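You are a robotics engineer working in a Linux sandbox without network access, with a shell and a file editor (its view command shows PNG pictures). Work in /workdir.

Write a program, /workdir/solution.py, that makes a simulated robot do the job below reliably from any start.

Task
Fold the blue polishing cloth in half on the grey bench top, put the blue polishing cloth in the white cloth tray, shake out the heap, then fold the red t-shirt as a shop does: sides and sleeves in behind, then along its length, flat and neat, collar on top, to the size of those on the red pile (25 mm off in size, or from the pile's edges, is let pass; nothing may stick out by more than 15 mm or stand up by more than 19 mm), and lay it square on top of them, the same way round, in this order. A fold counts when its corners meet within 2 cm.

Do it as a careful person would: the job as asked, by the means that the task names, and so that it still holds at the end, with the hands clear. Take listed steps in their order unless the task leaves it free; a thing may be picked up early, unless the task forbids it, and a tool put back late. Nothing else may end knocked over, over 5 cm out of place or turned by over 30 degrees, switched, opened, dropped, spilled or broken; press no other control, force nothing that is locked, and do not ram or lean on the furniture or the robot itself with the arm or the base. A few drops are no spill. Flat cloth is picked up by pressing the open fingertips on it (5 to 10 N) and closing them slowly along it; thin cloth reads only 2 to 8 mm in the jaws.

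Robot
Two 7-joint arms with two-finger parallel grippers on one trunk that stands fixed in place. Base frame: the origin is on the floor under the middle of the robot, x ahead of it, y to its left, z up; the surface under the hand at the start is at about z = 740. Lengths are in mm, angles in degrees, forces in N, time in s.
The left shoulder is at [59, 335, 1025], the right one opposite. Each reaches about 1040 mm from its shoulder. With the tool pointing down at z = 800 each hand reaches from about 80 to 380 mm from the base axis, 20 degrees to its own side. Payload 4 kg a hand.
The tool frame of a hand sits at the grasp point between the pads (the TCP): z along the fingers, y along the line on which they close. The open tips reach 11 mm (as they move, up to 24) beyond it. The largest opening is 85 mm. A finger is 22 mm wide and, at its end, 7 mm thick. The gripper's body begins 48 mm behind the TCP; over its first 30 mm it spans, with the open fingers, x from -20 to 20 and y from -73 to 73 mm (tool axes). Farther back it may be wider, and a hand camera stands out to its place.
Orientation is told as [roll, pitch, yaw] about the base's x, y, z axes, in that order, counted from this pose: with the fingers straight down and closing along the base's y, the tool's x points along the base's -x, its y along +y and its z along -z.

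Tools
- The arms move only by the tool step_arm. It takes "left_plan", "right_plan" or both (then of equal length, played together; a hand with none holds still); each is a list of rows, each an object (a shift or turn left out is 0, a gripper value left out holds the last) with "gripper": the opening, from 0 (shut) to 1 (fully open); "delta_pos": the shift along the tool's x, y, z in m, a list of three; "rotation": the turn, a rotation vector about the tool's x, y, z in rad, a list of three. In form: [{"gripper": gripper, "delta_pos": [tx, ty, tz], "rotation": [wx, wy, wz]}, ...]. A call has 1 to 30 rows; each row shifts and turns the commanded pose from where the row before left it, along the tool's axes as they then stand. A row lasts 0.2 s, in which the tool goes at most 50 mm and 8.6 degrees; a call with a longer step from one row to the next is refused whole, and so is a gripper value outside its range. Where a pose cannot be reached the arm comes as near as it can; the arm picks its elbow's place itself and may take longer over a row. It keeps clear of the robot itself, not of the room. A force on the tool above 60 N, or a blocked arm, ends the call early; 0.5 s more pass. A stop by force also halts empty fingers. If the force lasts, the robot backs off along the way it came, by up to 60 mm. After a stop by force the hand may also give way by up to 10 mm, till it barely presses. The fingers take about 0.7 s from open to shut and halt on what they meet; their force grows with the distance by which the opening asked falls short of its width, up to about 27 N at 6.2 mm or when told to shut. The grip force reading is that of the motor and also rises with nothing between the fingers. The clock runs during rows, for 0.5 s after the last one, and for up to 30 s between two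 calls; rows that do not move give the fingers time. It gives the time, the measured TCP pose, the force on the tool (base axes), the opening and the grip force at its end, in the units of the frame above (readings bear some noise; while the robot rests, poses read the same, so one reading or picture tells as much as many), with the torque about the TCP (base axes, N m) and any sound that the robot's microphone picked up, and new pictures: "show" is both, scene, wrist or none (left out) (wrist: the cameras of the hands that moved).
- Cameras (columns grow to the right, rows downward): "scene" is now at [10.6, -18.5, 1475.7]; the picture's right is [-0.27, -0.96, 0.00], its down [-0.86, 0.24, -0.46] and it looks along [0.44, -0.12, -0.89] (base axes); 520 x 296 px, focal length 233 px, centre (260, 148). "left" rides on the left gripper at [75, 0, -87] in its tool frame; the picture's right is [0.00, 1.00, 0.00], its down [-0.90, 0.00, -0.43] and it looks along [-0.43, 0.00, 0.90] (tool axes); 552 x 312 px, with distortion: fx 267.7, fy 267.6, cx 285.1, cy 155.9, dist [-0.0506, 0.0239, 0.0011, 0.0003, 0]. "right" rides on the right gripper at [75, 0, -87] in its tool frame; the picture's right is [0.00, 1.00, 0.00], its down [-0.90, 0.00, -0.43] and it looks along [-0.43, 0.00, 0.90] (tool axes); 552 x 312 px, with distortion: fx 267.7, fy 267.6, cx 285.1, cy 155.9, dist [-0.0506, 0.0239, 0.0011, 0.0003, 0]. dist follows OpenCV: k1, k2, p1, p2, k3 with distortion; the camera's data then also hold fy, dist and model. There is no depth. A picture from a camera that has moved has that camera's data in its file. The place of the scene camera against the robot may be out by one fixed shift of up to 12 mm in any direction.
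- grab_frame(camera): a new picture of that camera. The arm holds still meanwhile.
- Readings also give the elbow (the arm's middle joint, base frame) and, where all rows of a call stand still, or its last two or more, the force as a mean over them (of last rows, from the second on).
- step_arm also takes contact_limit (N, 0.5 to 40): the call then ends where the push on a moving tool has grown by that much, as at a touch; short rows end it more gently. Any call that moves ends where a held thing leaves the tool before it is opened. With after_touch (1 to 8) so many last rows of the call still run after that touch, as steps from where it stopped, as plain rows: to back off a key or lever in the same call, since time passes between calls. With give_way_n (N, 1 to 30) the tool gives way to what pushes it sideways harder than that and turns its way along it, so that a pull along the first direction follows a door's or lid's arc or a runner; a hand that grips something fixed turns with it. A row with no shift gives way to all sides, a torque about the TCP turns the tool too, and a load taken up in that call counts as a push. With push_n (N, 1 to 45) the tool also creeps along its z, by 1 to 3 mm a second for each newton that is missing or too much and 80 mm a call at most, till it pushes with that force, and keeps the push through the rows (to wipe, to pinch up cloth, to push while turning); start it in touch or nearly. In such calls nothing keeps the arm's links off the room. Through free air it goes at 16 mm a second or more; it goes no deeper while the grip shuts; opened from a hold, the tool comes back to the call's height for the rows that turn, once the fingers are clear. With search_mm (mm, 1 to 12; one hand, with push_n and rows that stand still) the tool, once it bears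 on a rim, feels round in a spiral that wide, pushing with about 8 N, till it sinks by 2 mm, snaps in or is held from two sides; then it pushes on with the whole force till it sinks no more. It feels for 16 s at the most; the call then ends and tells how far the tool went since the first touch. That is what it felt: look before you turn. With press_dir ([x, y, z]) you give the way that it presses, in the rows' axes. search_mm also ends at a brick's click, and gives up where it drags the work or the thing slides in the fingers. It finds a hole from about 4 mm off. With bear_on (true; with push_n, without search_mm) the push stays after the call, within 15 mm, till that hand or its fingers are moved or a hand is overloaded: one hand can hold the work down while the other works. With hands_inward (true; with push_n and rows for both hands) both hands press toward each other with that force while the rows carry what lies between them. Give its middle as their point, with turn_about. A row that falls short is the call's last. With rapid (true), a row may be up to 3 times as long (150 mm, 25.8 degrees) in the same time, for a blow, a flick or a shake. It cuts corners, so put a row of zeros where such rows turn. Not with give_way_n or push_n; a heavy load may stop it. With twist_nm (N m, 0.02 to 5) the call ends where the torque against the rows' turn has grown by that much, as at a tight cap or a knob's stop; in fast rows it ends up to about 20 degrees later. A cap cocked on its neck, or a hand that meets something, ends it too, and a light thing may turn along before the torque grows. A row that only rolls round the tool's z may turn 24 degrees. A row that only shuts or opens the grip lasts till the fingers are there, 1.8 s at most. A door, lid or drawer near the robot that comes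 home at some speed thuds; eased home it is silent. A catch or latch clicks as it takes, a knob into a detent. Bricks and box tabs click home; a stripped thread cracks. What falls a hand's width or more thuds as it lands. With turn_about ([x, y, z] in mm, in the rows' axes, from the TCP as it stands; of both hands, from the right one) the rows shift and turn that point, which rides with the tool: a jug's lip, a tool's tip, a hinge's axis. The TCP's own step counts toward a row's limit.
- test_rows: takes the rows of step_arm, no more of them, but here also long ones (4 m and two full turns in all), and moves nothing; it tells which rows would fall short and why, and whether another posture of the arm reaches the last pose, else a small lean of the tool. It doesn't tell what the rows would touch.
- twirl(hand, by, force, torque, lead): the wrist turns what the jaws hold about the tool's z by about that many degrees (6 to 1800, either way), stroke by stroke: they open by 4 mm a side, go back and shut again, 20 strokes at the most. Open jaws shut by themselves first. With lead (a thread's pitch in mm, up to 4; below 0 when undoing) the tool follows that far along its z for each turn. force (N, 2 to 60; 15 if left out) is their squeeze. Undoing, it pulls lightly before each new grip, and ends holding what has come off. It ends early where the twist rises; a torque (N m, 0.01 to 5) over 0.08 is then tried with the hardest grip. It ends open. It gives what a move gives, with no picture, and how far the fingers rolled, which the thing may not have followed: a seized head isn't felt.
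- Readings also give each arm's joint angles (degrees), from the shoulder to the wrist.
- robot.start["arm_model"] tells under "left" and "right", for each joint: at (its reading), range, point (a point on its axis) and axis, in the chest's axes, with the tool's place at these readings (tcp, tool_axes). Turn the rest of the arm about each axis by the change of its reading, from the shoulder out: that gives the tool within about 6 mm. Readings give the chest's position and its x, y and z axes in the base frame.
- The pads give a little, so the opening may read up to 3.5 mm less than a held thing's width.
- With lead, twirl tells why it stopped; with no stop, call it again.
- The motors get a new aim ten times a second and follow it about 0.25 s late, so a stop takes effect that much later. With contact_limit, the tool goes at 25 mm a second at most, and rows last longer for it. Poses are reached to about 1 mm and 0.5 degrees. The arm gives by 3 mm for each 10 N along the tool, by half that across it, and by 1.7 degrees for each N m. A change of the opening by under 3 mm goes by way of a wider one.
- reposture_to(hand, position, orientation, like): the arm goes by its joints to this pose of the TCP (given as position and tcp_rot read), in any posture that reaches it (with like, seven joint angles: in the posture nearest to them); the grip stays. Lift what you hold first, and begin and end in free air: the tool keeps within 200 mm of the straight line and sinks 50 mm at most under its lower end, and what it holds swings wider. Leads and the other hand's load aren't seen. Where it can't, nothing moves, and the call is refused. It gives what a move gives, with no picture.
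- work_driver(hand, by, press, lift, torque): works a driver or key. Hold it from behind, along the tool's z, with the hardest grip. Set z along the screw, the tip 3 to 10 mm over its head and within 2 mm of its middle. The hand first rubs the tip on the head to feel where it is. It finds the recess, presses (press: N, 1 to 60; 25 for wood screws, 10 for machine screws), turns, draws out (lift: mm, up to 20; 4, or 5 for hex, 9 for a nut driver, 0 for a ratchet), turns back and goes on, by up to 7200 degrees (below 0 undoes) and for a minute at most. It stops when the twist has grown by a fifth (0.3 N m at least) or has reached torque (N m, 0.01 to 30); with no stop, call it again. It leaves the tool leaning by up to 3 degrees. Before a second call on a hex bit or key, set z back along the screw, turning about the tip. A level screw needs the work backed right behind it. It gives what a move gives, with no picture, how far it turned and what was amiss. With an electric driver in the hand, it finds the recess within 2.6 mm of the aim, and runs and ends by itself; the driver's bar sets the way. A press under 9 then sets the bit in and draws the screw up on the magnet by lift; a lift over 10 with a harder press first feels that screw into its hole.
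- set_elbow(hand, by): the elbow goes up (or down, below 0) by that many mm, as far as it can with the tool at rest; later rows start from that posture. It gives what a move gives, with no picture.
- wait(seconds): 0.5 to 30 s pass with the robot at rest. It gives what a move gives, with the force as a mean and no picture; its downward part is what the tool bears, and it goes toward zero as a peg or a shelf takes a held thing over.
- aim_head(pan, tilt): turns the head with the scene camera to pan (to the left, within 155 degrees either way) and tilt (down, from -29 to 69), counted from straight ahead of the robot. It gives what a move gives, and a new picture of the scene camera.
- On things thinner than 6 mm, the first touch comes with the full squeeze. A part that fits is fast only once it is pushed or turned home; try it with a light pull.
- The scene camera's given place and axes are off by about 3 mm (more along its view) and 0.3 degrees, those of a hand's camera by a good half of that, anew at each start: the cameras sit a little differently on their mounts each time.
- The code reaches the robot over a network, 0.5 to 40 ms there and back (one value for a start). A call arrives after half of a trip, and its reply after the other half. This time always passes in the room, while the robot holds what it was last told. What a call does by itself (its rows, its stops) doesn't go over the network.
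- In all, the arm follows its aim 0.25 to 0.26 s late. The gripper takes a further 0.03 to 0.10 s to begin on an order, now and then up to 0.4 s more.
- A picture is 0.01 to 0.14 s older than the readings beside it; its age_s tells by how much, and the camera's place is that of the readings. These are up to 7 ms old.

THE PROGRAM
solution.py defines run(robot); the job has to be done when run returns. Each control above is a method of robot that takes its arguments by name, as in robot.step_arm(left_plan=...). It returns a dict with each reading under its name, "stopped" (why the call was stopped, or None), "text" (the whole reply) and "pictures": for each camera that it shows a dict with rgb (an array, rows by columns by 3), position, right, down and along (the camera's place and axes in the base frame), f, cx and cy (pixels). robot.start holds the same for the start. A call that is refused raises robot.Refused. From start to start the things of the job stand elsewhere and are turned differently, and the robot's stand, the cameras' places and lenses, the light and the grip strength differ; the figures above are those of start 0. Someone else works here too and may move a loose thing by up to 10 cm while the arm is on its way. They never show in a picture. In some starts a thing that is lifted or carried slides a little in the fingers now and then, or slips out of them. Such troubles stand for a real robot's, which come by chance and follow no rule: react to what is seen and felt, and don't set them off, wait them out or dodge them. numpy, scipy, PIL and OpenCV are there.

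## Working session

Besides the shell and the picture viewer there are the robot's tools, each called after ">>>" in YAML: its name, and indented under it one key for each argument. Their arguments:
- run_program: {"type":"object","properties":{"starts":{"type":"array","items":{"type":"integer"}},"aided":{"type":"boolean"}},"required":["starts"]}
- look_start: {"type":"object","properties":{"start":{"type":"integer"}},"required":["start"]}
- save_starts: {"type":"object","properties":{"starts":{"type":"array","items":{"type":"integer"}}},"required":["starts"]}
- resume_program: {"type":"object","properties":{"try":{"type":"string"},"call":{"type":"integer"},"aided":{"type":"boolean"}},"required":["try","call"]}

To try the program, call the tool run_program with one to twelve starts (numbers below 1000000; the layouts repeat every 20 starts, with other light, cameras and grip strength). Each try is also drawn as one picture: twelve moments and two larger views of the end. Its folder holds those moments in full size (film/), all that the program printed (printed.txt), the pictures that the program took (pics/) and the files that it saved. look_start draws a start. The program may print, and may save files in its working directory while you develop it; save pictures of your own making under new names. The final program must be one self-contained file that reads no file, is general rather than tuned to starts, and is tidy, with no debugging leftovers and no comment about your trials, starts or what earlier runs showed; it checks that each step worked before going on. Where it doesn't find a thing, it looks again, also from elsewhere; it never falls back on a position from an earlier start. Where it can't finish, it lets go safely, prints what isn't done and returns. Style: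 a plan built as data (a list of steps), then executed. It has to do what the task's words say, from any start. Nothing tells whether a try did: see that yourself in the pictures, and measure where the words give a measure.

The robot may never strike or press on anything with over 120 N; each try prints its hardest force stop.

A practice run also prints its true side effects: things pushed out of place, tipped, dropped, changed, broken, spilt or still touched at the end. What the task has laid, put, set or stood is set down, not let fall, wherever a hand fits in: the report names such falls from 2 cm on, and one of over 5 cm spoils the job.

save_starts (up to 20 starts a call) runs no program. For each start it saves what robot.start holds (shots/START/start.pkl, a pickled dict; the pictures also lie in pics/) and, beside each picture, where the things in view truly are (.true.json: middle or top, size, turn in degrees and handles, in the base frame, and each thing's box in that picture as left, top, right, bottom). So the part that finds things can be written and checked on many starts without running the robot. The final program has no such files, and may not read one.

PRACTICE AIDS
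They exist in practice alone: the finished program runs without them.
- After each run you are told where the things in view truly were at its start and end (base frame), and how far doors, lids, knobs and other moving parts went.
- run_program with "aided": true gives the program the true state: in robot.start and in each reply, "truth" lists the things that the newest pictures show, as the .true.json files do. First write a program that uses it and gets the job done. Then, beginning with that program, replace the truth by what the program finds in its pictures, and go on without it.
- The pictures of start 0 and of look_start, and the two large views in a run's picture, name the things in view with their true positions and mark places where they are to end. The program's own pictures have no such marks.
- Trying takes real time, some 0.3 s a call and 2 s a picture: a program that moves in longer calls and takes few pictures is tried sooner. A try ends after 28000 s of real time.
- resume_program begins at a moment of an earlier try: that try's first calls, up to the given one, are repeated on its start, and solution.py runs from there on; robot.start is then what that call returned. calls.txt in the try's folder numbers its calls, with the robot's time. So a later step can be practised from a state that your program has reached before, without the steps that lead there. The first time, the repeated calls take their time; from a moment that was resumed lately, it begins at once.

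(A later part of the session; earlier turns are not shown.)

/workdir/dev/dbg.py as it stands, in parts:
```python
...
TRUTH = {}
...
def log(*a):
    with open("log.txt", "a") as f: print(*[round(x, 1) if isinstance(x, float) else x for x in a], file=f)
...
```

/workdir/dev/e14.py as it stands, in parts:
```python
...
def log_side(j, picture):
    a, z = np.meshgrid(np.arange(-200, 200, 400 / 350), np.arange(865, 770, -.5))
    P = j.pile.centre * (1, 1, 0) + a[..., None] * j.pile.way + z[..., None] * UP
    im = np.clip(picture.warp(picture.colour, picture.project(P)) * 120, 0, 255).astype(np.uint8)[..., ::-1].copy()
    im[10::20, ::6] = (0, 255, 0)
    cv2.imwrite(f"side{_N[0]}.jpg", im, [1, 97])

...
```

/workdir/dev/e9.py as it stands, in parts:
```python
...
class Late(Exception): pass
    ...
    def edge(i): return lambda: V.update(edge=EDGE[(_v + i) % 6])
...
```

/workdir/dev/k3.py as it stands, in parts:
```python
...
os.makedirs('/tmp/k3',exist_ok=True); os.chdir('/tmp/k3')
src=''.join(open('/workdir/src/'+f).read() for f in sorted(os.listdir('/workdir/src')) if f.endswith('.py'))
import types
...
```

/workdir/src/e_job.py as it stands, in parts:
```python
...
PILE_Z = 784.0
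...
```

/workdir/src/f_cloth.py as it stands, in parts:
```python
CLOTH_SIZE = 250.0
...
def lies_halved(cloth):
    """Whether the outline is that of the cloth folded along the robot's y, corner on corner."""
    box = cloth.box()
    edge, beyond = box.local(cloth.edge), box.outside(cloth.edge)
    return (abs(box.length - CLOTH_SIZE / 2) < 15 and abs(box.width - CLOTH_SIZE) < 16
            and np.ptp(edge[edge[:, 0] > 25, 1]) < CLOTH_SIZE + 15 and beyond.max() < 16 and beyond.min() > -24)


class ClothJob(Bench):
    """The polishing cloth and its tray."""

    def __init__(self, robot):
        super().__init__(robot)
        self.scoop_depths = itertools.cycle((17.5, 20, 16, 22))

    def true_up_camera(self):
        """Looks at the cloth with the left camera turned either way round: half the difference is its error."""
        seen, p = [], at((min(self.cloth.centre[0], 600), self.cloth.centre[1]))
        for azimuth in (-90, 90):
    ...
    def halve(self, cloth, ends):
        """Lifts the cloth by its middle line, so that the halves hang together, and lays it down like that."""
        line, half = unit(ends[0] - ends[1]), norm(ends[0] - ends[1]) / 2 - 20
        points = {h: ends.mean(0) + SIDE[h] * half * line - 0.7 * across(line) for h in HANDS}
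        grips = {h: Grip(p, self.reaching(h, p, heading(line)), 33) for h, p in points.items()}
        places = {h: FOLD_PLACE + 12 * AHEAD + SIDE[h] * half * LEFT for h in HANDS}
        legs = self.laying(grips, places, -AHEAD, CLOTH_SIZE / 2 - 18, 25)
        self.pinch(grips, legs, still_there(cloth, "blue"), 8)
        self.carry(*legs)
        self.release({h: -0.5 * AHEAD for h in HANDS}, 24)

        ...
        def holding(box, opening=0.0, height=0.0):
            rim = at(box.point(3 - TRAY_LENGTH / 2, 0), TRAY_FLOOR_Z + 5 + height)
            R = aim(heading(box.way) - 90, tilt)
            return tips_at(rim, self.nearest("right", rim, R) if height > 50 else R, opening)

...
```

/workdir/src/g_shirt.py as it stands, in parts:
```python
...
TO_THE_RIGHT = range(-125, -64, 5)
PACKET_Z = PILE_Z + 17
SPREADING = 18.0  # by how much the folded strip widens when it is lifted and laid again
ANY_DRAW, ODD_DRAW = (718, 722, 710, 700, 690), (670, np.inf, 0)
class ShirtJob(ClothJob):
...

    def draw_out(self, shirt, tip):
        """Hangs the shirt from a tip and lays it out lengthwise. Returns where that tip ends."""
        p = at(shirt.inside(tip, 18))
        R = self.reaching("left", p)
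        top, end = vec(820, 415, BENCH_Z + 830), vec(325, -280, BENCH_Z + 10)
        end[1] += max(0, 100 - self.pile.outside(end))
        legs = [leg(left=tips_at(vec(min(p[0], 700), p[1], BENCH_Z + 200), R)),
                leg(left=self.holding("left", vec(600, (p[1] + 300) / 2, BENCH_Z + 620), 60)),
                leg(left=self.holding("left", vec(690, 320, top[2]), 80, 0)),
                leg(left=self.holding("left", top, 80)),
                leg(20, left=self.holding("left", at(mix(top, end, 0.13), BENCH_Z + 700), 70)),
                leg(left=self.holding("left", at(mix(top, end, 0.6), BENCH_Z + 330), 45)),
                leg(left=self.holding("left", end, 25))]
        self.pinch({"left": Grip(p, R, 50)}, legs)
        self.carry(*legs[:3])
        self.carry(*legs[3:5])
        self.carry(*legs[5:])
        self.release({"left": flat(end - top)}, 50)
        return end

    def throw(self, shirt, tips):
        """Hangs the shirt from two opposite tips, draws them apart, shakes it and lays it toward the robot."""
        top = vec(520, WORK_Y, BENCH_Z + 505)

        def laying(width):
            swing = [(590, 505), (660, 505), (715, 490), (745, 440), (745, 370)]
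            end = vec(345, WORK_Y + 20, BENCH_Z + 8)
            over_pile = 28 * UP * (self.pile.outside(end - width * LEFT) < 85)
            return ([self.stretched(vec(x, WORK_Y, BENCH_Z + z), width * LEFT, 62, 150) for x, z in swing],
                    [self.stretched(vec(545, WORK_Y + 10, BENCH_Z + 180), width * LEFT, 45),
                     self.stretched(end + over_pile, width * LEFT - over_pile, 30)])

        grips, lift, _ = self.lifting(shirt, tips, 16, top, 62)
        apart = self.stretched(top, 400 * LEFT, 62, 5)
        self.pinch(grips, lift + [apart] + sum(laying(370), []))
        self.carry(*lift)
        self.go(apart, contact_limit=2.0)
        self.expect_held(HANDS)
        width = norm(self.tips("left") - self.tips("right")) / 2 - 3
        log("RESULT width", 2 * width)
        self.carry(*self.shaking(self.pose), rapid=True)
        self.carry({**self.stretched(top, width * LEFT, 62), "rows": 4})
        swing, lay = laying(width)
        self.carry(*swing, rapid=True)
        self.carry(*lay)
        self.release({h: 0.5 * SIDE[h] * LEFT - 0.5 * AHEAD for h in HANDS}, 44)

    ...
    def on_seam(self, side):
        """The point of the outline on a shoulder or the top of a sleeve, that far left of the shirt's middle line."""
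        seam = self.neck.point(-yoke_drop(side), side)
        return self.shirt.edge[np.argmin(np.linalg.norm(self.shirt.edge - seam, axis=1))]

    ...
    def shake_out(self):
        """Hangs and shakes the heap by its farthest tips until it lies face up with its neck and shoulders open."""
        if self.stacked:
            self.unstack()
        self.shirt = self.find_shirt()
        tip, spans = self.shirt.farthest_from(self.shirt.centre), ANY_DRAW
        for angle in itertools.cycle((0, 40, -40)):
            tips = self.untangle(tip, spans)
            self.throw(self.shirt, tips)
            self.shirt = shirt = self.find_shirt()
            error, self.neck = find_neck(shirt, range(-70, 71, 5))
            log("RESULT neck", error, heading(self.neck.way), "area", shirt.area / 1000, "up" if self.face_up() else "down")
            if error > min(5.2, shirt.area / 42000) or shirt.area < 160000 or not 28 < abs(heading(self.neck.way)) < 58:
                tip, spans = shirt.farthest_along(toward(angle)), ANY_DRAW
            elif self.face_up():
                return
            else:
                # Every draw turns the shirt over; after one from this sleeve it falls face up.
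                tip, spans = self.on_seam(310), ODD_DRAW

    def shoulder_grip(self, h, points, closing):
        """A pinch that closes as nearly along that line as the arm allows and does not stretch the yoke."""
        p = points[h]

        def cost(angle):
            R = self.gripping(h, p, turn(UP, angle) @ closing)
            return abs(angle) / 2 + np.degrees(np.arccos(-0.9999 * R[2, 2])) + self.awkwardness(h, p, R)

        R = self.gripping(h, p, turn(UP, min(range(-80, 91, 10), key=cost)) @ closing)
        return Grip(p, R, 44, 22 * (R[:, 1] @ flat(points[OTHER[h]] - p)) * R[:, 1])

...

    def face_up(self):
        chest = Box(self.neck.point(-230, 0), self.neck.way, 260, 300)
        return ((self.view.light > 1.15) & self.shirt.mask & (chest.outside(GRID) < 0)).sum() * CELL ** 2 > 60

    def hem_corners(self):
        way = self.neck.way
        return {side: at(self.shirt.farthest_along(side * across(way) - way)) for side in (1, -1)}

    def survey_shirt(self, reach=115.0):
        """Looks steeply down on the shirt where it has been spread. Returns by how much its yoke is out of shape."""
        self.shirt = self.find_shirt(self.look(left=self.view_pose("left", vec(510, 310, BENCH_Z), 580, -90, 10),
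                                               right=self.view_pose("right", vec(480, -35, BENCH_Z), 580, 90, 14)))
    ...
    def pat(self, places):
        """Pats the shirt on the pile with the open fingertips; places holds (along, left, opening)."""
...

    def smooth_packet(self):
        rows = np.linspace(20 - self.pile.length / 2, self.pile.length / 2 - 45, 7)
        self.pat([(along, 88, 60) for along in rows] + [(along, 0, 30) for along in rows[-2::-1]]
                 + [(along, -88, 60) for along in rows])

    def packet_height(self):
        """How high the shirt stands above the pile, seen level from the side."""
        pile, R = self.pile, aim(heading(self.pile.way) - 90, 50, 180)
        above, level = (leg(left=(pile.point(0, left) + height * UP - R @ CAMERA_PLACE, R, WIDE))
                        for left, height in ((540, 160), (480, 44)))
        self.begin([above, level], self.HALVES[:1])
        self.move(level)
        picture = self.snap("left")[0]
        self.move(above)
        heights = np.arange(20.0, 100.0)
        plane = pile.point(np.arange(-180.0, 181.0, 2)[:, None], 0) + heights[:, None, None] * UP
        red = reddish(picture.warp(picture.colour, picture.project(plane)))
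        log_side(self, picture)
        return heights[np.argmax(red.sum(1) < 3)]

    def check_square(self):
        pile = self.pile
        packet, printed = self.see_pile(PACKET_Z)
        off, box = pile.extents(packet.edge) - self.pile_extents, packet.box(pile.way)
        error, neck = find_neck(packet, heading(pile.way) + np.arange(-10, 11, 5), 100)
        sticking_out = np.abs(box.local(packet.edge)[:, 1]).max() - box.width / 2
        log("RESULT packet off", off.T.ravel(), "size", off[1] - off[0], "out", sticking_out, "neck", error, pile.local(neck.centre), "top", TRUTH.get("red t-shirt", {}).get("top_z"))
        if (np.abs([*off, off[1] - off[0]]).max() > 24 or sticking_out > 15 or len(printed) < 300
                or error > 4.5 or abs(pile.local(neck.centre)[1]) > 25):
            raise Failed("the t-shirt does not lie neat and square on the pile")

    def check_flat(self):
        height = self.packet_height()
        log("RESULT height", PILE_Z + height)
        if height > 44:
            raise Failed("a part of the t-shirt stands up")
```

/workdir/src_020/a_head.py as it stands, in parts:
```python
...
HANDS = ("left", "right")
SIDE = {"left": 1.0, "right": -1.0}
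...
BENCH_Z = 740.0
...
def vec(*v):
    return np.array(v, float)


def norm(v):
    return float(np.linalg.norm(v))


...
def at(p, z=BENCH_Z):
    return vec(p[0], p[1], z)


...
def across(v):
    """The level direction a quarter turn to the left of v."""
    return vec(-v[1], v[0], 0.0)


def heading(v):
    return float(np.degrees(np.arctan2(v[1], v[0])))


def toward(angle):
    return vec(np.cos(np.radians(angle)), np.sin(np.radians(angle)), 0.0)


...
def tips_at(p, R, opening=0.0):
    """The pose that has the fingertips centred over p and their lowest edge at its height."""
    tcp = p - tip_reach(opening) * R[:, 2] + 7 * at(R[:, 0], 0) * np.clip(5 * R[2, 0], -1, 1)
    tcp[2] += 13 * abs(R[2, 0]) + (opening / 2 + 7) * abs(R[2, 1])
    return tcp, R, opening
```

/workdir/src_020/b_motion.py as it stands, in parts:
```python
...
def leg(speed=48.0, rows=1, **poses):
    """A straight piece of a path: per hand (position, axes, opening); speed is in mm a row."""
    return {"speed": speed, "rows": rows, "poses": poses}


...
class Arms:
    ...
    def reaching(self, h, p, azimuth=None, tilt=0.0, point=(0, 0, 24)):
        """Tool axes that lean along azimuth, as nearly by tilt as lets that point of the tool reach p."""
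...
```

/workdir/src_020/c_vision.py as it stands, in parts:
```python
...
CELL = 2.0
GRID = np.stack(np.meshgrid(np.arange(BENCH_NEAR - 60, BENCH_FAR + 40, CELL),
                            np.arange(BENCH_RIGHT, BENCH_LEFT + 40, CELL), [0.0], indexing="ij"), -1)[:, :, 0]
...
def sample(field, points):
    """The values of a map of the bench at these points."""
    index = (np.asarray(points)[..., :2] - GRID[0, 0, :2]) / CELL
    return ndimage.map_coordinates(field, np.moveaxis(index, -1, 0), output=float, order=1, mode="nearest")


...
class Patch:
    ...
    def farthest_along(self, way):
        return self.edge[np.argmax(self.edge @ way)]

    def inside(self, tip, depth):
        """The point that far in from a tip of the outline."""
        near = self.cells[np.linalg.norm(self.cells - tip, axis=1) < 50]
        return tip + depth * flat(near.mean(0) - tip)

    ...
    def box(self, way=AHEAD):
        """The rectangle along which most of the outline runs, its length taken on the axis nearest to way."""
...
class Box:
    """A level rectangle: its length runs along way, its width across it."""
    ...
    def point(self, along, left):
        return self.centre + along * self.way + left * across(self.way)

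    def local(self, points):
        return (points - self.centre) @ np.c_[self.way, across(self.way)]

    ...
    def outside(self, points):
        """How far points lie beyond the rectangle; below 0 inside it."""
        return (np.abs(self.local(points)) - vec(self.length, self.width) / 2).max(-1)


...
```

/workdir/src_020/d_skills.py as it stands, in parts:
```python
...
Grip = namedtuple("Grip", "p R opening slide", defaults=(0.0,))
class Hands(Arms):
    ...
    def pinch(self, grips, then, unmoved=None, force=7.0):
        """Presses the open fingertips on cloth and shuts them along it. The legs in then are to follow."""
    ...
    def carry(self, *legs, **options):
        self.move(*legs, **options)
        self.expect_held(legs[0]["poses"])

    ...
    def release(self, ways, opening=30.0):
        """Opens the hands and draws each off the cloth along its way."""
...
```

```bash
cd /workdir; cat > /tmp/p.py <<'E'
def rep(f,a,b):
    f='/workdir/src/'+f; t=open(f).read(); assert t.count(a)==1,a; open(f,'w').write(t.replace(a,b))
def btw(f,a,b,new):
    f='/workdir/src/'+f; t=open(f).read(); i=t.index(a); k=t.index(b,i); open(f,'w').write(t[:i]+new+t[k:])
g='g_shirt.py'
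btw(g,'    def draw_out','    def throw','''    def draw_out(self, shirt, tip):
        """Hangs the shirt from a tip and lays it out lengthwise. Returns where that tip ends."""
        p = at(shirt.inside(tip, 18))
        R = self.reaching("left", p)
        end = vec(325, -280, BENCH_Z)
        end[1] += max(0, 100 - self.pile.outside(end))

        def through(x, y, height, tilt, speed=48.0):
            return leg(speed, left=self.holding("left", vec(x, y, BENCH_Z + height), tilt))

        lift = [leg(left=tips_at(vec(min(p[0], 700), p[1], BENCH_Z + 200), R)), through(600, (p[1] + 300) / 2, 620, 55),
                through(690, 320, 830, 80), through(890, 410, 815, 80, 22)]
        # The way down begins shallow, so that the lowest tip trails instead of being folded under.
        lay = [through(720, 415, 748, 68, 46), through(570, 360, 677, 50, 46), through(470, 140, 445, 33),
               through(end[0], end[1], 10, 25)]
        self.pinch({"left": Grip(p, R, 50)}, lift + lay)
        self.carry(*lift)
        self.carry(*lay)
        self.release({"left": toward(-112)}, 50)
        return end

''')
btw(g,'            if error > min(5.2','    def shoulder_grip','''            found, face_up = error < 6.2 and 28 < abs(heading(self.neck.way)) < 58, self.face_up()
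            smooth = found and error < min(5.2, shirt.area / 42000) and shirt.area > 170000
            if smooth and face_up:
                return
            if smooth or found and spans is ANY_DRAW:
                # Every draw turns the shirt over; after one from its left sleeve it is thrown face up.
                tip, spans = self.on_seam(-315 if face_up else 315), ODD_DRAW
            else:
                tip, spans = shirt.farthest_along(toward(angle)), ANY_DRAW

''')
btw(g,'    def face_up','    def hem_corners','''    def face_up(self):
        """Whether the print on the chest or the deep front neckline is to be seen."""
        chest = Box(self.neck.point(-230, 0), self.neck.way, 260, 300)
        printed = ((self.view.light > 1.15) & self.shirt.mask & (chest.outside(GRID) < 0)).sum() * CELL ** 2
        red, side = self.view.colour[..., 0] + 0.01, np.arange(-44.0, 45.0, 4)[:, None]
        shade = ndimage.grey_closing(red, 5) / red - 1
        necklines = [self.neck.point(depth * (np.abs(side / 68) ** 2.4 - 1), side + shift)
                     for depth in range(62, 96, 2) for shift in range(-12, 13, 3)]
        return printed > 60 or np.percentile(sample(shade, necklines), 25, axis=1).max() > 0.018

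''')
btw(g,'    def smooth_packet','    def packet_height','''    def smooth_packet(self):
        """Pats the shirt all over, and again more closely over its sleeves while it stands high."""
        half = self.pile.length / 2
        rows = np.linspace(20 - half, half - 45, 7)
        self.pat([(along, 88, 60) for along in rows] + [(along, 0, 30) for along in rows[-2::-1]]
                 + [(along, -88, 60) for along in rows])
        for limit, shift in ((PACKET_HEIGHT - 4, 0), (PACKET_HEIGHT - 1, -17)):
            if self.packet_height() <= limit:
                break
            rows = np.linspace(10, half - 35, 5) + shift
            self.pat([(along, 90 + shift, 22) for along in rows] + [(along, 25 + shift, 28) for along in rows[::-1]]
                     + [(along, -65 + shift, 50) for along in rows])

''')
rep(g,'''        log_side(self, picture)
''','''        log_side(self, picture)
        log("RESULT height", PILE_Z + heights[np.argmax(red.sum(1) < 3)], "top", TRUTH.get("red t-shirt", {}).get("top_z"))
''')
rep(g,'''        height = self.packet_height()
        log("RESULT height", PILE_Z + height)
        if height > 44:''','''        if self.packet_height() > PACKET_HEIGHT:''')
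rep(g,'PACKET_Z = PILE_Z + 17','PACKET_Z, PACKET_HEIGHT = PILE_Z + 17, 44.0')
rep(g,'or error > 4.5 or abs(pile.local(neck.centre)[1]) > 25','or error > 5 or abs(pile.local(neck.centre)[1]) > 32')
c='f_cloth.py'
btw(c,'    edge, beyond = box.local','\n\nclass ClothJob','''    edge, beyond = box.local(cloth.edge), box.outside(cloth.edge)
    notch = max(norm(edge[np.argmax(edge @ (1, 0.4 * side))] - edge[np.argmax(edge @ (0.2, side))]) for side in (1, -1))
    return (abs(box.length - CLOTH_SIZE / 2) < 12 and abs(box.width - CLOTH_SIZE) < 13 and notch < 24
            and beyond.max() < 15 and beyond.min() > -20)
''')
rep(c,'''        points = {h: ends.mean(0) + SIDE[h] * half * line - 0.7 * across(line) for h in HANDS}''',
'''        points = {h: ends.mean(0) + SIDE[h] * half * line - (1.7 + SIDE[h]) * across(line) for h in HANDS}''')
E
python /tmp/p.py; sed -n '/^def log_side/,/^Bench.time_left/p' dev/e14.py > /tmp/a; (echo; cat /tmp/a) > dev/e16.py; cat dev/e16.py | tail -3; sed -n '/def shake_out/,/def shoulder_grip/p' src/g_shirt.py; LINES_MAX=8 dev/dry.sh e16 0 3 5 7
```

```text
LIMIT = 4500
Bench.time_left = lambda j: 9999 if time.time() - _T0 < LIMIT else -1
    def shake_out(self):
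        """Hangs and shakes the heap by its farthest tips until it lies face up with its neck and shoulders open."""
        if self.stacked:
            self.unstack()
        self.shirt = self.find_shirt()
        tip, spans = self.shirt.farthest_from(self.shirt.centre), ANY_DRAW
        for angle in itertools.cycle((0, 40, -40)):
            tips = self.untangle(tip, spans)
            self.throw(self.shirt, tips)
            self.shirt = shirt = self.find_shirt()
            error, self.neck = find_neck(shirt, range(-70, 71, 5))
            log("RESULT neck", error, heading(self.neck.way), "area", shirt.area / 1000, "up" if self.face_up() else "down")
            found, face_up = error < 6.2 and 28 < abs(heading(self.neck.way)) < 58, self.face_up()
            smooth = found and error < min(5.2, shirt.area / 42000) and shirt.area > 170000
            if smooth and face_up:
                return
            if smooth or found and spans is ANY_DRAW:
                # Every draw turns the shirt over; after one from its left sleeve it is thrown face up.
                tip, spans = self.on_seam(-315 if face_up else 315), ODD_DRAW
            else:
                tip, spans = shirt.farthest_along(toward(angle)), ANY_DRAW

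    def shoulder_grip(self, h, points, closing):
Could not pat it flat and see that it lies neat and square: the t-shirt does not lie neat and square on the pile.
The job is done.
Could not pat it flat and see that it lies neat and square: the t-shirt does not lie neat and square on the pile.
The job is done.
Could not pat it flat and see that it lies neat and square: the t-shirt does not lie neat and square on the pile.
The job is done.
Could not pat it flat and see that it lies neat and square: the t-shirt does not lie neat and square on the pile.
The job is done.
== 0: [347 33s t=793.0] clos repost 30
[118] spread/carry 30 | l [689,180,1043] j[-26,42,-65,79,43,50,-51] | r [274,197,1043] j[35,16,-36,110,11,12,-145] 
    ! MISS right 5
RESULT packet off [ 5. -4.  4. -4.] size [-9. -8.] out 0.9 neck 6.6 [165.  21.] top None
RESULT FAILED check_square the t-shirt does not lie neat and square on the pile
[275] spread/carry 30 | l [691,179,1043] j[-26,42,-65,79,43,50,-51] | r [272,197,1043] j[35,16,-36,110,12,12,-146] 
    ! MISS right 4
== 3: [375 36s t=859.3] clos repost 34
[149] spread/carry 30 | l [702,275,1124] j[-43,36,-68,78,26,45,-1] | r [276,290,1119] j[41,22,-38,91,27,24,-110] 
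    ! MISS right 5
STEP smooth_packet 192
   plan cost parts 11.8 38.8 gap 227.1 0 36 shelf (-59, 6) (-99, 6)
[195] pat/begin 1 | l [502,467,1176] j[-64,56,-103,53,-150,-108,65] | r [304,-530,963] j[-79,11,-46,115,9,58,32]
   plan cost 50.6
RESULT packet off [ 6. -5.  4. -4.] size [-10.  -8.] out 0.7 neck 6.7 [164. -26.] top None
RESULT FAILED check_square the t-shirt does not lie neat and square on the pile
== 5: [345 33s t=795.3] clos repost 30
[58] stow_cloth/release 15 | l [421,317,937] j[68,7,73,131,-17,29,-73] | r [418,122,938] j[55,35,-16,89,47,55,-5] 
    ! FAST 20
[122] spread/carry 30 | l [702,275,1124] j[-43,36,-67,78,25,44,0] | r [276,290,1119] j[41,22,-38,91,27,24,-110] 
    ! MISS right 5
RESULT packet off [ 5. -5.  4. -4.] size [-10.  -8.] out 0.8 neck 6.8 [165.  28.] top None
RESULT FAILED check_square the t-shirt does not lie neat and square on the pile
[276] spread/carry 30 | l [702,275,1124] j[-43,36,-67,78,25,44,0] | r [276,290,1119] j[41,22,-38,91,27,24,-110] 
    ! MISS right 5
== 7: [380 35s t=843.0] clos repost 32
[149] spread/carry 30 | l [702,275,1124] j[-43,36,-67,78,24,44,0] | r [276,290,1119] j[41,22,-38,91,27,24,-110] 
    ! MISS right 5
RESULT packet off [ 5. -4.  4. -4.] size [-9. -8.] out 0.5 neck 6.6 [165. -28.] top None
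RESULT FAILED check_square the t-shirt does not lie neat and square on the pile
[290] throw/carry 5 | l [728,468,1133] j[-12,18,0,100,-28,0,28] | r [727,-322,1133] j[0,16,-1,102,-13,-1,13] 
    ! FAST 17
[310] spread/carry 30 | l [702,275,1124] j[-43,36,-67,78,24,44,0] | r [276,290,1119] j[41,22,-38,91,27,24,-110] 
    ! MISS right 5
```

>>> run_program:
  starts: [132,133,134,135,136,137,138,139,140,141,142,143]
  aided: true

```text
start 132: the program ran to its end; ended at 1110 s after 449 calls; force stops 0; side effects: none; picture: runs/022_start132/film.png
truly, at the start (base frame, mm): blue polishing cloth middle [722.0, 288.0, 741.0], its own corners [[594.0, 419.0, 742.0], [589.0, 169.0, 741.0], [842.0, 162.0, 741.0], [846.0, 412.0, 741.0]], 100% lying open; grey bench top top [598.0, -165.0, 740.0], turned -90.0 degrees; white cloth tray top [390.0, 195.0, 744.0], turned -98.0 degrees; red t-shirt middle [462.0, -133.0, 784.0], its own corners (two of the hem, then the upper outer ends) [[368.0, -140.0, 743.0], [472.0, -114.0, 742.0], [381.0, -258.0, 752.0], [393.0, -73.0, 741.0]], the middle of its top edge [571.0, -164.0, 744.0], 12% lying open; white cloth tray middle [390.0, 195.0, 752.0], turned -98.0 degrees
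truly, at the end (base frame, mm): blue polishing cloth middle [386.0, 201.0, 746.0], its own corners [[464.0, 318.0, 745.0], [427.0, 71.0, 745.0], [427.0, 72.0, 747.0], [458.0, 319.0, 747.0]], 53% lying open; grey bench top top [598.0, -165.0, 740.0], turned -90.0 degrees; white cloth tray top [391.0, 198.0, 744.0], turned -98.0 degrees; red t-shirt middle [421.0, -519.0, 798.0], its own corners (two of the hem, then the upper outer ends) [[556.0, -450.0, 792.0], [563.0, -547.0, 795.0], [519.0, -492.0, 802.0], [506.0, -491.0, 797.0]], the middle of its top edge [591.0, -491.0, 789.0], 29% lying open; white cloth tray middle [391.0, 198.0, 752.0], turned -98.0 degrees; folded red t-shirt middle [434.0, -525.0, 777.0], turned -83.0 degrees
Could not lay the t-shirt flat and face up: the t-shirt does not come to lie flat.
Could not pat it flat and see that it lies neat and square: the t-shirt does not lie neat and square on the pile.
The job is done.

start 133: the program ran to its end; ended at 1080 s after 437 calls; force stops 0; side effects: none; picture: runs/022_start133/film.png
truly, at the start (base frame, mm): blue polishing cloth middle [722.0, 288.0, 741.0], its own corners [[594.0, 419.0, 742.0], [589.0, 170.0, 741.0], [842.0, 162.0, 741.0], [846.0, 412.0, 741.0]], 100% lying open; grey bench top top [598.0, -165.0, 740.0], turned -90.0 degrees; white cloth tray top [483.0, 169.0, 744.0], turned -91.0 degrees; red t-shirt middle [462.0, -133.0, 784.0], its own corners (two of the hem, then the upper outer ends) [[368.0, -140.0, 743.0], [472.0, -114.0, 742.0], [381.0, -258.0, 752.0], [393.0, -73.0, 741.0]], the middle of its top edge [571.0, -164.0, 744.0], 12% lying open; white cloth tray middle [483.0, 169.0, 752.0], turned -91.0 degrees
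truly, at the end (base frame, mm): blue polishing cloth middle [480.0, 177.0, 746.0], its own corners [[538.0, 308.0, 745.0], [545.0, 58.0, 745.0], [541.0, 57.0, 747.0], [531.0, 305.0, 747.0]], 53% lying open; grey bench top top [598.0, -165.0, 740.0], turned -90.0 degrees; white cloth tray top [483.0, 174.0, 744.0], turned -90.0 degrees; red t-shirt middle [366.0, 46.0, 756.0], its own corners (two of the hem, then the upper outer ends) [[397.0, 99.0, 768.0], [305.0, 450.0, 746.0], [386.0, 150.0, 776.0], [351.0, -295.0, 764.0]], the middle of its top edge [539.0, -69.0, 742.0], 34% lying open; white cloth tray middle [483.0, 174.0, 752.0], turned -90.0 degrees
Could not lay the t-shirt flat and face up: the t-shirt does not come to lie flat.
Could not pat it flat and see that it lies neat and square: a part of the t-shirt stands up.
Could not shake out the heap: it takes too long.
Not done: shake out the heap; lay the t-shirt flat and face up; fold its sides and sleeves in behind; see that it is as wide as the pile; fold it along its length and lay it on the pile; pat it flat and see that it lies neat and square

start 134: the program ran to its end; ended at 534 s after 215 calls; force stops 0; side effects: none; picture: runs/022_start134/film.png
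truly, at the start (base frame, mm): blue polishing cloth middle [722.0, 288.0, 741.0], its own corners [[594.0, 419.0, 742.0], [589.0, 169.0, 741.0], [842.0, 162.0, 741.0], [846.0, 412.0, 741.0]], 100% lying open; grey bench top top [598.0, -165.0, 740.0], turned -90.0 degrees; white cloth tray top [472.0, 288.0, 744.0], turned -88.0 degrees; red t-shirt middle [478.0, -178.0, 784.0], its own corners (two of the hem, then the upper outer ends) [[572.0, -170.0, 743.0], [468.0, -196.0, 742.0], [559.0, -53.0, 752.0], [547.0, -237.0, 741.0]], the middle of its top edge [369.0, -146.0, 744.0], 12% lying open; white cloth tray middle [472.0, 288.0, 752.0], turned -88.0 degrees
truly, at the end (base frame, mm): blue polishing cloth middle [471.0, 293.0, 746.0], its own corners [[528.0, 423.0, 745.0], [535.0, 174.0, 745.0], [535.0, 174.0, 747.0], [523.0, 422.0, 747.0]], 53% lying open; grey bench top top [598.0, -165.0, 740.0], turned -90.0 degrees; white cloth tray top [471.0, 292.0, 744.0], turned -88.0 degrees; red t-shirt middle [446.0, -526.0, 798.0], its own corners (two of the hem, then the upper outer ends) [[583.0, -511.0, 790.0], [563.0, -583.0, 794.0], [557.0, -525.0, 803.0], [497.0, -540.0, 802.0]], the middle of its top edge [605.0, -591.0, 791.0], 29% lying open; white cloth tray middle [471.0, 292.0, 752.0], turned -88.0 degrees; folded red t-shirt middle [455.0, -527.0, 777.0], turned -106.0 degrees
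The job is done.

start 135: the program ran to its end; ended at 1115 s after 455 calls; force stops 0; side effects: none; picture: runs/022_start135/film.png
truly, at the start (base frame, mm): blue polishing cloth middle [722.0, 288.0, 741.0], its own corners [[594.0, 419.0, 742.0], [589.0, 169.0, 741.0], [842.0, 162.0, 741.0], [846.0, 412.0, 741.0]], 100% lying open; grey bench top top [598.0, -165.0, 740.0], turned -90.0 degrees; white cloth tray top [368.0, 244.0, 744.0], turned -98.0 degrees; red t-shirt middle [462.0, -133.0, 784.0], its own corners (two of the hem, then the upper outer ends) [[368.0, -140.0, 743.0], [472.0, -114.0, 742.0], [381.0, -258.0, 752.0], [393.0, -73.0, 741.0]], the middle of its top edge [571.0, -164.0, 744.0], 12% lying open; white cloth tray middle [368.0, 244.0, 752.0], turned -98.0 degrees
truly, at the end (base frame, mm): blue polishing cloth middle [362.0, 250.0, 746.0], its own corners [[437.0, 372.0, 745.0], [411.0, 124.0, 745.0], [406.0, 121.0, 747.0], [431.0, 368.0, 747.0]], 53% lying open; grey bench top top [598.0, -165.0, 740.0], turned -90.0 degrees; white cloth tray top [367.0, 245.0, 744.0], turned -98.0 degrees; red t-shirt middle [450.0, -541.0, 799.0], its own corners (two of the hem, then the upper outer ends) [[586.0, -535.0, 789.0], [557.0, -641.0, 789.0], [541.0, -559.0, 792.0], [508.0, -573.0, 799.0]], the middle of its top edge [614.0, -593.0, 789.0], 28% lying open; white cloth tray middle [367.0, 245.0, 752.0], turned -98.0 degrees
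Could not lay the t-shirt flat and face up: the right hand holds nothing.
Could not lay the t-shirt flat and face up: the t-shirt does not come to lie flat.
Could not lay the t-shirt flat and face up: the t-shirt does not come to lie flat.
The job is done.

start 136: the program ran to its end; ended at 1107 s after 462 calls; force stops 0; side effects: none; picture: runs/022_start136/film.png
truly, at the start (base frame, mm): blue polishing cloth middle [722.0, 288.0, 741.0], its own corners [[594.0, 419.0, 742.0], [589.0, 170.0, 741.0], [842.0, 163.0, 741.0], [846.0, 412.0, 741.0]], 100% lying open; grey bench top top [598.0, -165.0, 740.0], turned -90.0 degrees; white cloth tray top [451.0, 261.0, 744.0], turned -88.0 degrees; red t-shirt middle [462.0, -157.0, 794.0], its own corners (two of the hem, then the upper outer ends) [[380.0, -118.0, 742.0], [405.0, -135.0, 742.0], [374.0, -205.0, 766.0], [385.0, -198.0, 741.0]], the middle of its top edge [492.0, -166.0, 827.0], 10% lying open; white cloth tray middle [451.0, 261.0, 752.0], turned -88.0 degrees
truly, at the end (base frame, mm): blue polishing cloth middle [446.0, 265.0, 746.0], its own corners [[498.0, 397.0, 745.0], [516.0, 148.0, 745.0], [512.0, 148.0, 747.0], [493.0, 395.0, 747.0]], 54% lying open; grey bench top top [598.0, -165.0, 740.0], turned -90.0 degrees; white cloth tray top [451.0, 262.0, 744.0], turned -88.0 degrees; red t-shirt middle [316.0, 99.0, 754.0], its own corners (two of the hem, then the upper outer ends) [[293.0, 479.0, 742.0], [179.0, 382.0, 724.0], [178.0, -118.0, 732.0], [357.0, 46.0, 756.0]], the middle of its top edge [457.0, -188.0, 742.0], 39% lying open; white cloth tray middle [451.0, 262.0, 752.0], turned -88.0 degrees
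Could not lay the t-shirt flat and face up: the t-shirt does not come to lie flat.
Could not lay the t-shirt flat and face up: the t-shirt does not come to lie flat.
Could not fold its sides and sleeves in behind: the cloth does not lie as it should.
Not done: fold its sides and sleeves in behind; see that it is as wide as the pile; fold it along its length and lay it on the pile; pat it flat and see that it lies neat and square

start 137: the program ran to its end; ended at 941 s after 347 calls; force stops 0; side effects: none; picture: runs/022_start137/film.png
truly, at the start (base frame, mm): blue polishing cloth middle [722.0, 288.0, 741.0], its own corners [[594.0, 419.0, 742.0], [589.0, 169.0, 741.0], [842.0, 162.0, 741.0], [846.0, 412.0, 741.0]], 100% lying open; grey bench top top [598.0, -165.0, 740.0], turned -90.0 degrees; white cloth tray top [415.0, 282.0, 744.0], turned -109.0 degrees; red t-shirt middle [462.0, -157.0, 794.0], its own corners (two of the hem, then the upper outer ends) [[380.0, -118.0, 742.0], [405.0, -136.0, 742.0], [374.0, -205.0, 766.0], [385.0, -198.0, 741.0]], the middle of its top edge [492.0, -167.0, 827.0], 10% lying open; white cloth tray middle [415.0, 282.0, 752.0], turned -109.0 degrees
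truly, at the end (base frame, mm): blue polishing cloth middle [416.0, 282.0, 746.0], its own corners [[515.0, 384.0, 745.0], [432.0, 148.0, 745.0], [433.0, 148.0, 747.0], [509.0, 385.0, 747.0]], 54% lying open; grey bench top top [598.0, -165.0, 740.0], turned -90.0 degrees; white cloth tray top [417.0, 283.0, 744.0], turned -110.0 degrees; red t-shirt middle [492.0, -614.0, 799.0], its own corners (two of the hem, then the upper outer ends) [[624.0, -505.0, 799.0], [623.0, -660.0, 797.0], [565.0, -615.0, 794.0], [554.0, -595.0, 794.0]], the middle of its top edge [651.0, -605.0, 795.0], 28% lying open; white cloth tray middle [417.0, 283.0, 752.0], turned -110.0 degrees
Could not pat it flat and see that it lies neat and square: the t-shirt does not lie neat and square on the pile.
The job is done.

start 138: the program ran to its end; ended at 634 s after 258 calls; force stops 0; side effects: none; picture: runs/022_start138/film.png
truly, at the start (base frame, mm): blue polishing cloth middle [722.0, 288.0, 741.0], its own corners [[594.0, 419.0, 742.0], [589.0, 169.0, 741.0], [842.0, 162.0, 741.0], [846.0, 412.0, 741.0]], 100% lying open; grey bench top top [598.0, -165.0, 740.0], turned -90.0 degrees; white cloth tray top [364.0, 271.0, 744.0], turned -84.0 degrees; red t-shirt middle [477.0, -154.0, 794.0], its own corners (two of the hem, then the upper outer ends) [[560.0, -193.0, 742.0], [535.0, -175.0, 742.0], [566.0, -105.0, 766.0], [555.0, -113.0, 741.0]], the middle of its top edge [448.0, -144.0, 827.0], 10% lying open; white cloth tray middle [364.0, 271.0, 752.0], turned -84.0 degrees
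truly, at the end (base frame, mm): blue polishing cloth middle [360.0, 276.0, 746.0], its own corners [[409.0, 409.0, 745.0], [431.0, 160.0, 745.0], [432.0, 161.0, 747.0], [402.0, 408.0, 747.0]], 53% lying open; grey bench top top [598.0, -165.0, 740.0], turned -90.0 degrees; white cloth tray top [364.0, 274.0, 744.0], turned -84.0 degrees; red t-shirt middle [412.0, -535.0, 798.0], its own corners (two of the hem, then the upper outer ends) [[547.0, -470.0, 791.0], [540.0, -570.0, 791.0], [502.0, -484.0, 806.0], [487.0, -500.0, 797.0]], the middle of its top edge [589.0, -527.0, 789.0], 29% lying open; white cloth tray middle [364.0, 274.0, 752.0], turned -84.0 degrees
The job is done.

start 139: the program ran to its end; ended at 731 s after 303 calls; force stops 0; side effects: none; picture: runs/022_start139/film.png
truly, at the start (base frame, mm): blue polishing cloth middle [722.0, 288.0, 741.0], its own corners [[594.0, 419.0, 742.0], [589.0, 170.0, 741.0], [842.0, 163.0, 741.0], [846.0, 412.0, 741.0]], 100% lying open; grey bench top top [598.0, -165.0, 740.0], turned -90.0 degrees; white cloth tray top [463.0, 231.0, 744.0], turned -92.0 degrees; red t-shirt middle [462.0, -132.0, 784.0], its own corners (two of the hem, then the upper outer ends) [[368.0, -140.0, 743.0], [472.0, -114.0, 742.0], [381.0, -258.0, 752.0], [393.0, -73.0, 741.0]], the middle of its top edge [571.0, -164.0, 744.0], 12% lying open; white cloth tray middle [463.0, 231.0, 752.0], turned -92.0 degrees
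truly, at the end (base frame, mm): blue polishing cloth middle [459.0, 240.0, 746.0], its own corners [[522.0, 368.0, 745.0], [519.0, 118.0, 745.0], [515.0, 117.0, 747.0], [516.0, 364.0, 747.0]], 54% lying open; grey bench top top [598.0, -165.0, 740.0], turned -90.0 degrees; white cloth tray top [463.0, 236.0, 744.0], turned -91.0 degrees; red t-shirt middle [486.0, -522.0, 799.0], its own corners (two of the hem, then the upper outer ends) [[590.0, -412.0, 791.0], [626.0, -504.0, 794.0], [577.0, -512.0, 796.0], [561.0, -485.0, 792.0]], the middle of its top edge [653.0, -463.0, 789.0], 28% lying open; white cloth tray middle [463.0, 236.0, 752.0], turned -91.0 degrees; folded red t-shirt middle [497.0, -528.0, 777.0], turned -73.0 degrees
The job is done.

start 140: the program ran to its end; ended at 565 s after 226 calls; force stops 0; side effects: none; picture: runs/022_start140/film.png
truly, at the start (base frame, mm): blue polishing cloth middle [722.0, 288.0, 741.0], its own corners [[594.0, 419.0, 742.0], [589.0, 169.0, 741.0], [842.0, 162.0, 741.0], [846.0, 412.0, 741.0]], 100% lying open; grey bench top top [598.0, -165.0, 740.0], turned -90.0 degrees; white cloth tray top [427.0, 221.0, 744.0], turned -101.0 degrees; red t-shirt middle [462.0, -133.0, 784.0], its own corners (two of the hem, then the upper outer ends) [[368.0, -140.0, 743.0], [472.0, -114.0, 742.0], [381.0, -258.0, 752.0], [393.0, -73.0, 741.0]], the middle of its top edge [571.0, -164.0, 744.0], 12% lying open; white cloth tray middle [427.0, 221.0, 752.0], turned -101.0 degrees
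truly, at the end (base frame, mm): blue polishing cloth middle [425.0, 220.0, 746.0], its own corners [[506.0, 337.0, 745.0], [466.0, 91.0, 745.0], [463.0, 90.0, 747.0], [500.0, 335.0, 747.0]], 53% lying open; grey bench top top [598.0, -165.0, 740.0], turned -90.0 degrees; white cloth tray top [428.0, 219.0, 744.0], turned -100.0 degrees; red t-shirt middle [429.0, -574.0, 799.0], its own corners (two of the hem, then the upper outer ends) [[583.0, -568.0, 792.0], [554.0, -639.0, 793.0], [517.0, -533.0, 808.0], [503.0, -601.0, 794.0]], the middle of its top edge [595.0, -624.0, 789.0], 28% lying open; white cloth tray middle [428.0, 219.0, 752.0], turned -100.0 degrees
The job is done.

start 141: the program ran to its end; ended at 650 s after 245 calls; force stops 0; side effects: none; picture: runs/022_start141/film.png
truly, at the start (base frame, mm): blue polishing cloth middle [722.0, 288.0, 741.0], its own corners [[594.0, 419.0, 742.0], [589.0, 169.0, 741.0], [842.0, 162.0, 741.0], [846.0, 412.0, 741.0]], 100% lying open; white cloth tray top [368.0, 218.0, 744.0], turned -76.0 degrees; red t-shirt middle [462.0, -133.0, 784.0], its own corners (two of the hem, then the upper outer ends) [[368.0, -140.0, 743.0], [472.0, -114.0, 742.0], [381.0, -258.0, 752.0], [393.0, -73.0, 741.0]], the middle of its top edge [571.0, -164.0, 744.0], 12% lying open; white cloth tray middle [368.0, 218.0, 752.0], turned -76.0 degrees
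truly, at the end (base frame, mm): blue polishing cloth middle [365.0, 224.0, 746.0], its own corners [[389.0, 365.0, 745.0], [456.0, 124.0, 745.0], [450.0, 117.0, 747.0], [388.0, 359.0, 747.0]], 54% lying open; grey bench top top [598.0, -165.0, 740.0], turned -90.0 degrees; white cloth tray top [367.0, 222.0, 744.0], turned -75.0 degrees; red t-shirt middle [482.0, -526.0, 799.0], its own corners (two of the hem, then the upper outer ends) [[590.0, -450.0, 797.0], [631.0, -537.0, 794.0], [584.0, -514.0, 805.0], [549.0, -477.0, 793.0]], the middle of its top edge [645.0, -494.0, 789.0], 28% lying open; white cloth tray middle [367.0, 222.0, 752.0], turned -75.0 degrees; folded red t-shirt middle [494.0, -524.0, 777.0], turned -77.0 degrees
The job is done.

start 142: the program ran to its end; ended at 204 s after 131 calls; force stops 0; side effects: none; picture: runs/022_start142/film.png
truly, at the start (base frame, mm): blue polishing cloth middle [722.0, 288.0, 741.0], its own corners [[594.0, 419.0, 742.0], [589.0, 169.0, 741.0], [842.0, 162.0, 741.0], [846.0, 412.0, 741.0]], 100% lying open; grey bench top top [598.0, -165.0, 740.0], turned -90.0 degrees; white cloth tray top [421.0, 247.0, 744.0], turned -107.0 degrees; red t-shirt middle [477.0, -154.0, 794.0], its own corners (two of the hem, then the upper outer ends) [[560.0, -193.0, 742.0], [535.0, -175.0, 742.0], [566.0, -105.0, 766.0], [555.0, -113.0, 741.0]], the middle of its top edge [448.0, -144.0, 827.0], 10% lying open; white cloth tray middle [421.0, 247.0, 752.0], turned -107.0 degrees
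truly, at the end (base frame, mm): blue polishing cloth middle [768.0, 98.0, 749.0], its own corners [[761.0, 185.0, 741.0], [824.0, 91.0, 745.0], [886.0, -3.0, 741.0], [821.0, 167.0, 781.0]], 50% lying open; grey bench top top [598.0, -165.0, 740.0], turned -90.0 degrees; white cloth tray top [421.0, 247.0, 744.0], turned -107.0 degrees; red t-shirt middle [477.0, -154.0, 794.0], its own corners (two of the hem, then the upper outer ends) [[560.0, -193.0, 742.0], [535.0, -175.0, 742.0], [566.0, -105.0, 766.0], [555.0, -113.0, 741.0]], the middle of its top edge [448.0, -144.0, 827.0], 10% lying open
Could not fold the blue cloth in half: the left hand holds nothing.
Could not fold the blue cloth in half: the left hand holds nothing.
Could not fold the blue cloth in half: the left hand holds nothing.
Could not fold the blue cloth in half: the left hand holds nothing.
Could not fold the blue cloth in half: the left hand holds nothing.
Could not fold the blue cloth in half: the left hand holds nothing.
Not done: fold the blue cloth in half; put the blue cloth in the tray; slide the tray aside to make room; shake out the heap; lay the t-shirt flat and face up; fold its sides and sleeves in behind; see that it is as wide as the pile; fold it along its length and lay it on the pile; pat it flat and see that it lies neat and square

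start 143: the program ran to its end; ended at 664 s after 261 calls; force stops 0; side effects: none; picture: runs/022_start143/film.png
truly, at the start (base frame, mm): blue polishing cloth middle [722.0, 288.0, 741.0], its own corners [[594.0, 419.0, 742.0], [589.0, 169.0, 741.0], [842.0, 162.0, 741.0], [846.0, 412.0, 741.0]], 100% lying open; grey bench top top [598.0, -165.0, 740.0], turned -90.0 degrees; white cloth tray top [418.0, 246.0, 744.0], turned -80.0 degrees; red t-shirt middle [462.0, -133.0, 784.0], its own corners (two of the hem, then the upper outer ends) [[368.0, -140.0, 743.0], [472.0, -114.0, 742.0], [381.0, -258.0, 752.0], [393.0, -73.0, 741.0]], the middle of its top edge [571.0, -164.0, 744.0], 12% lying open; white cloth tray middle [418.0, 246.0, 752.0], turned -80.0 degrees
truly, at the end (base frame, mm): blue polishing cloth middle [418.0, 247.0, 746.0], its own corners [[456.0, 384.0, 745.0], [500.0, 138.0, 745.0], [497.0, 137.0, 747.0], [449.0, 381.0, 747.0]], 54% lying open; grey bench top top [598.0, -165.0, 740.0], turned -90.0 degrees; white cloth tray top [417.0, 247.0, 744.0], turned -80.0 degrees; red t-shirt middle [461.0, -585.0, 798.0], its own corners (two of the hem, then the upper outer ends) [[610.0, -547.0, 792.0], [569.0, -679.0, 797.0], [542.0, -547.0, 802.0], [552.0, -626.0, 797.0]], the middle of its top edge [636.0, -590.0, 789.0], 29% lying open; white cloth tray middle [417.0, 247.0, 752.0], turned -80.0 degrees
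The job is done.
```

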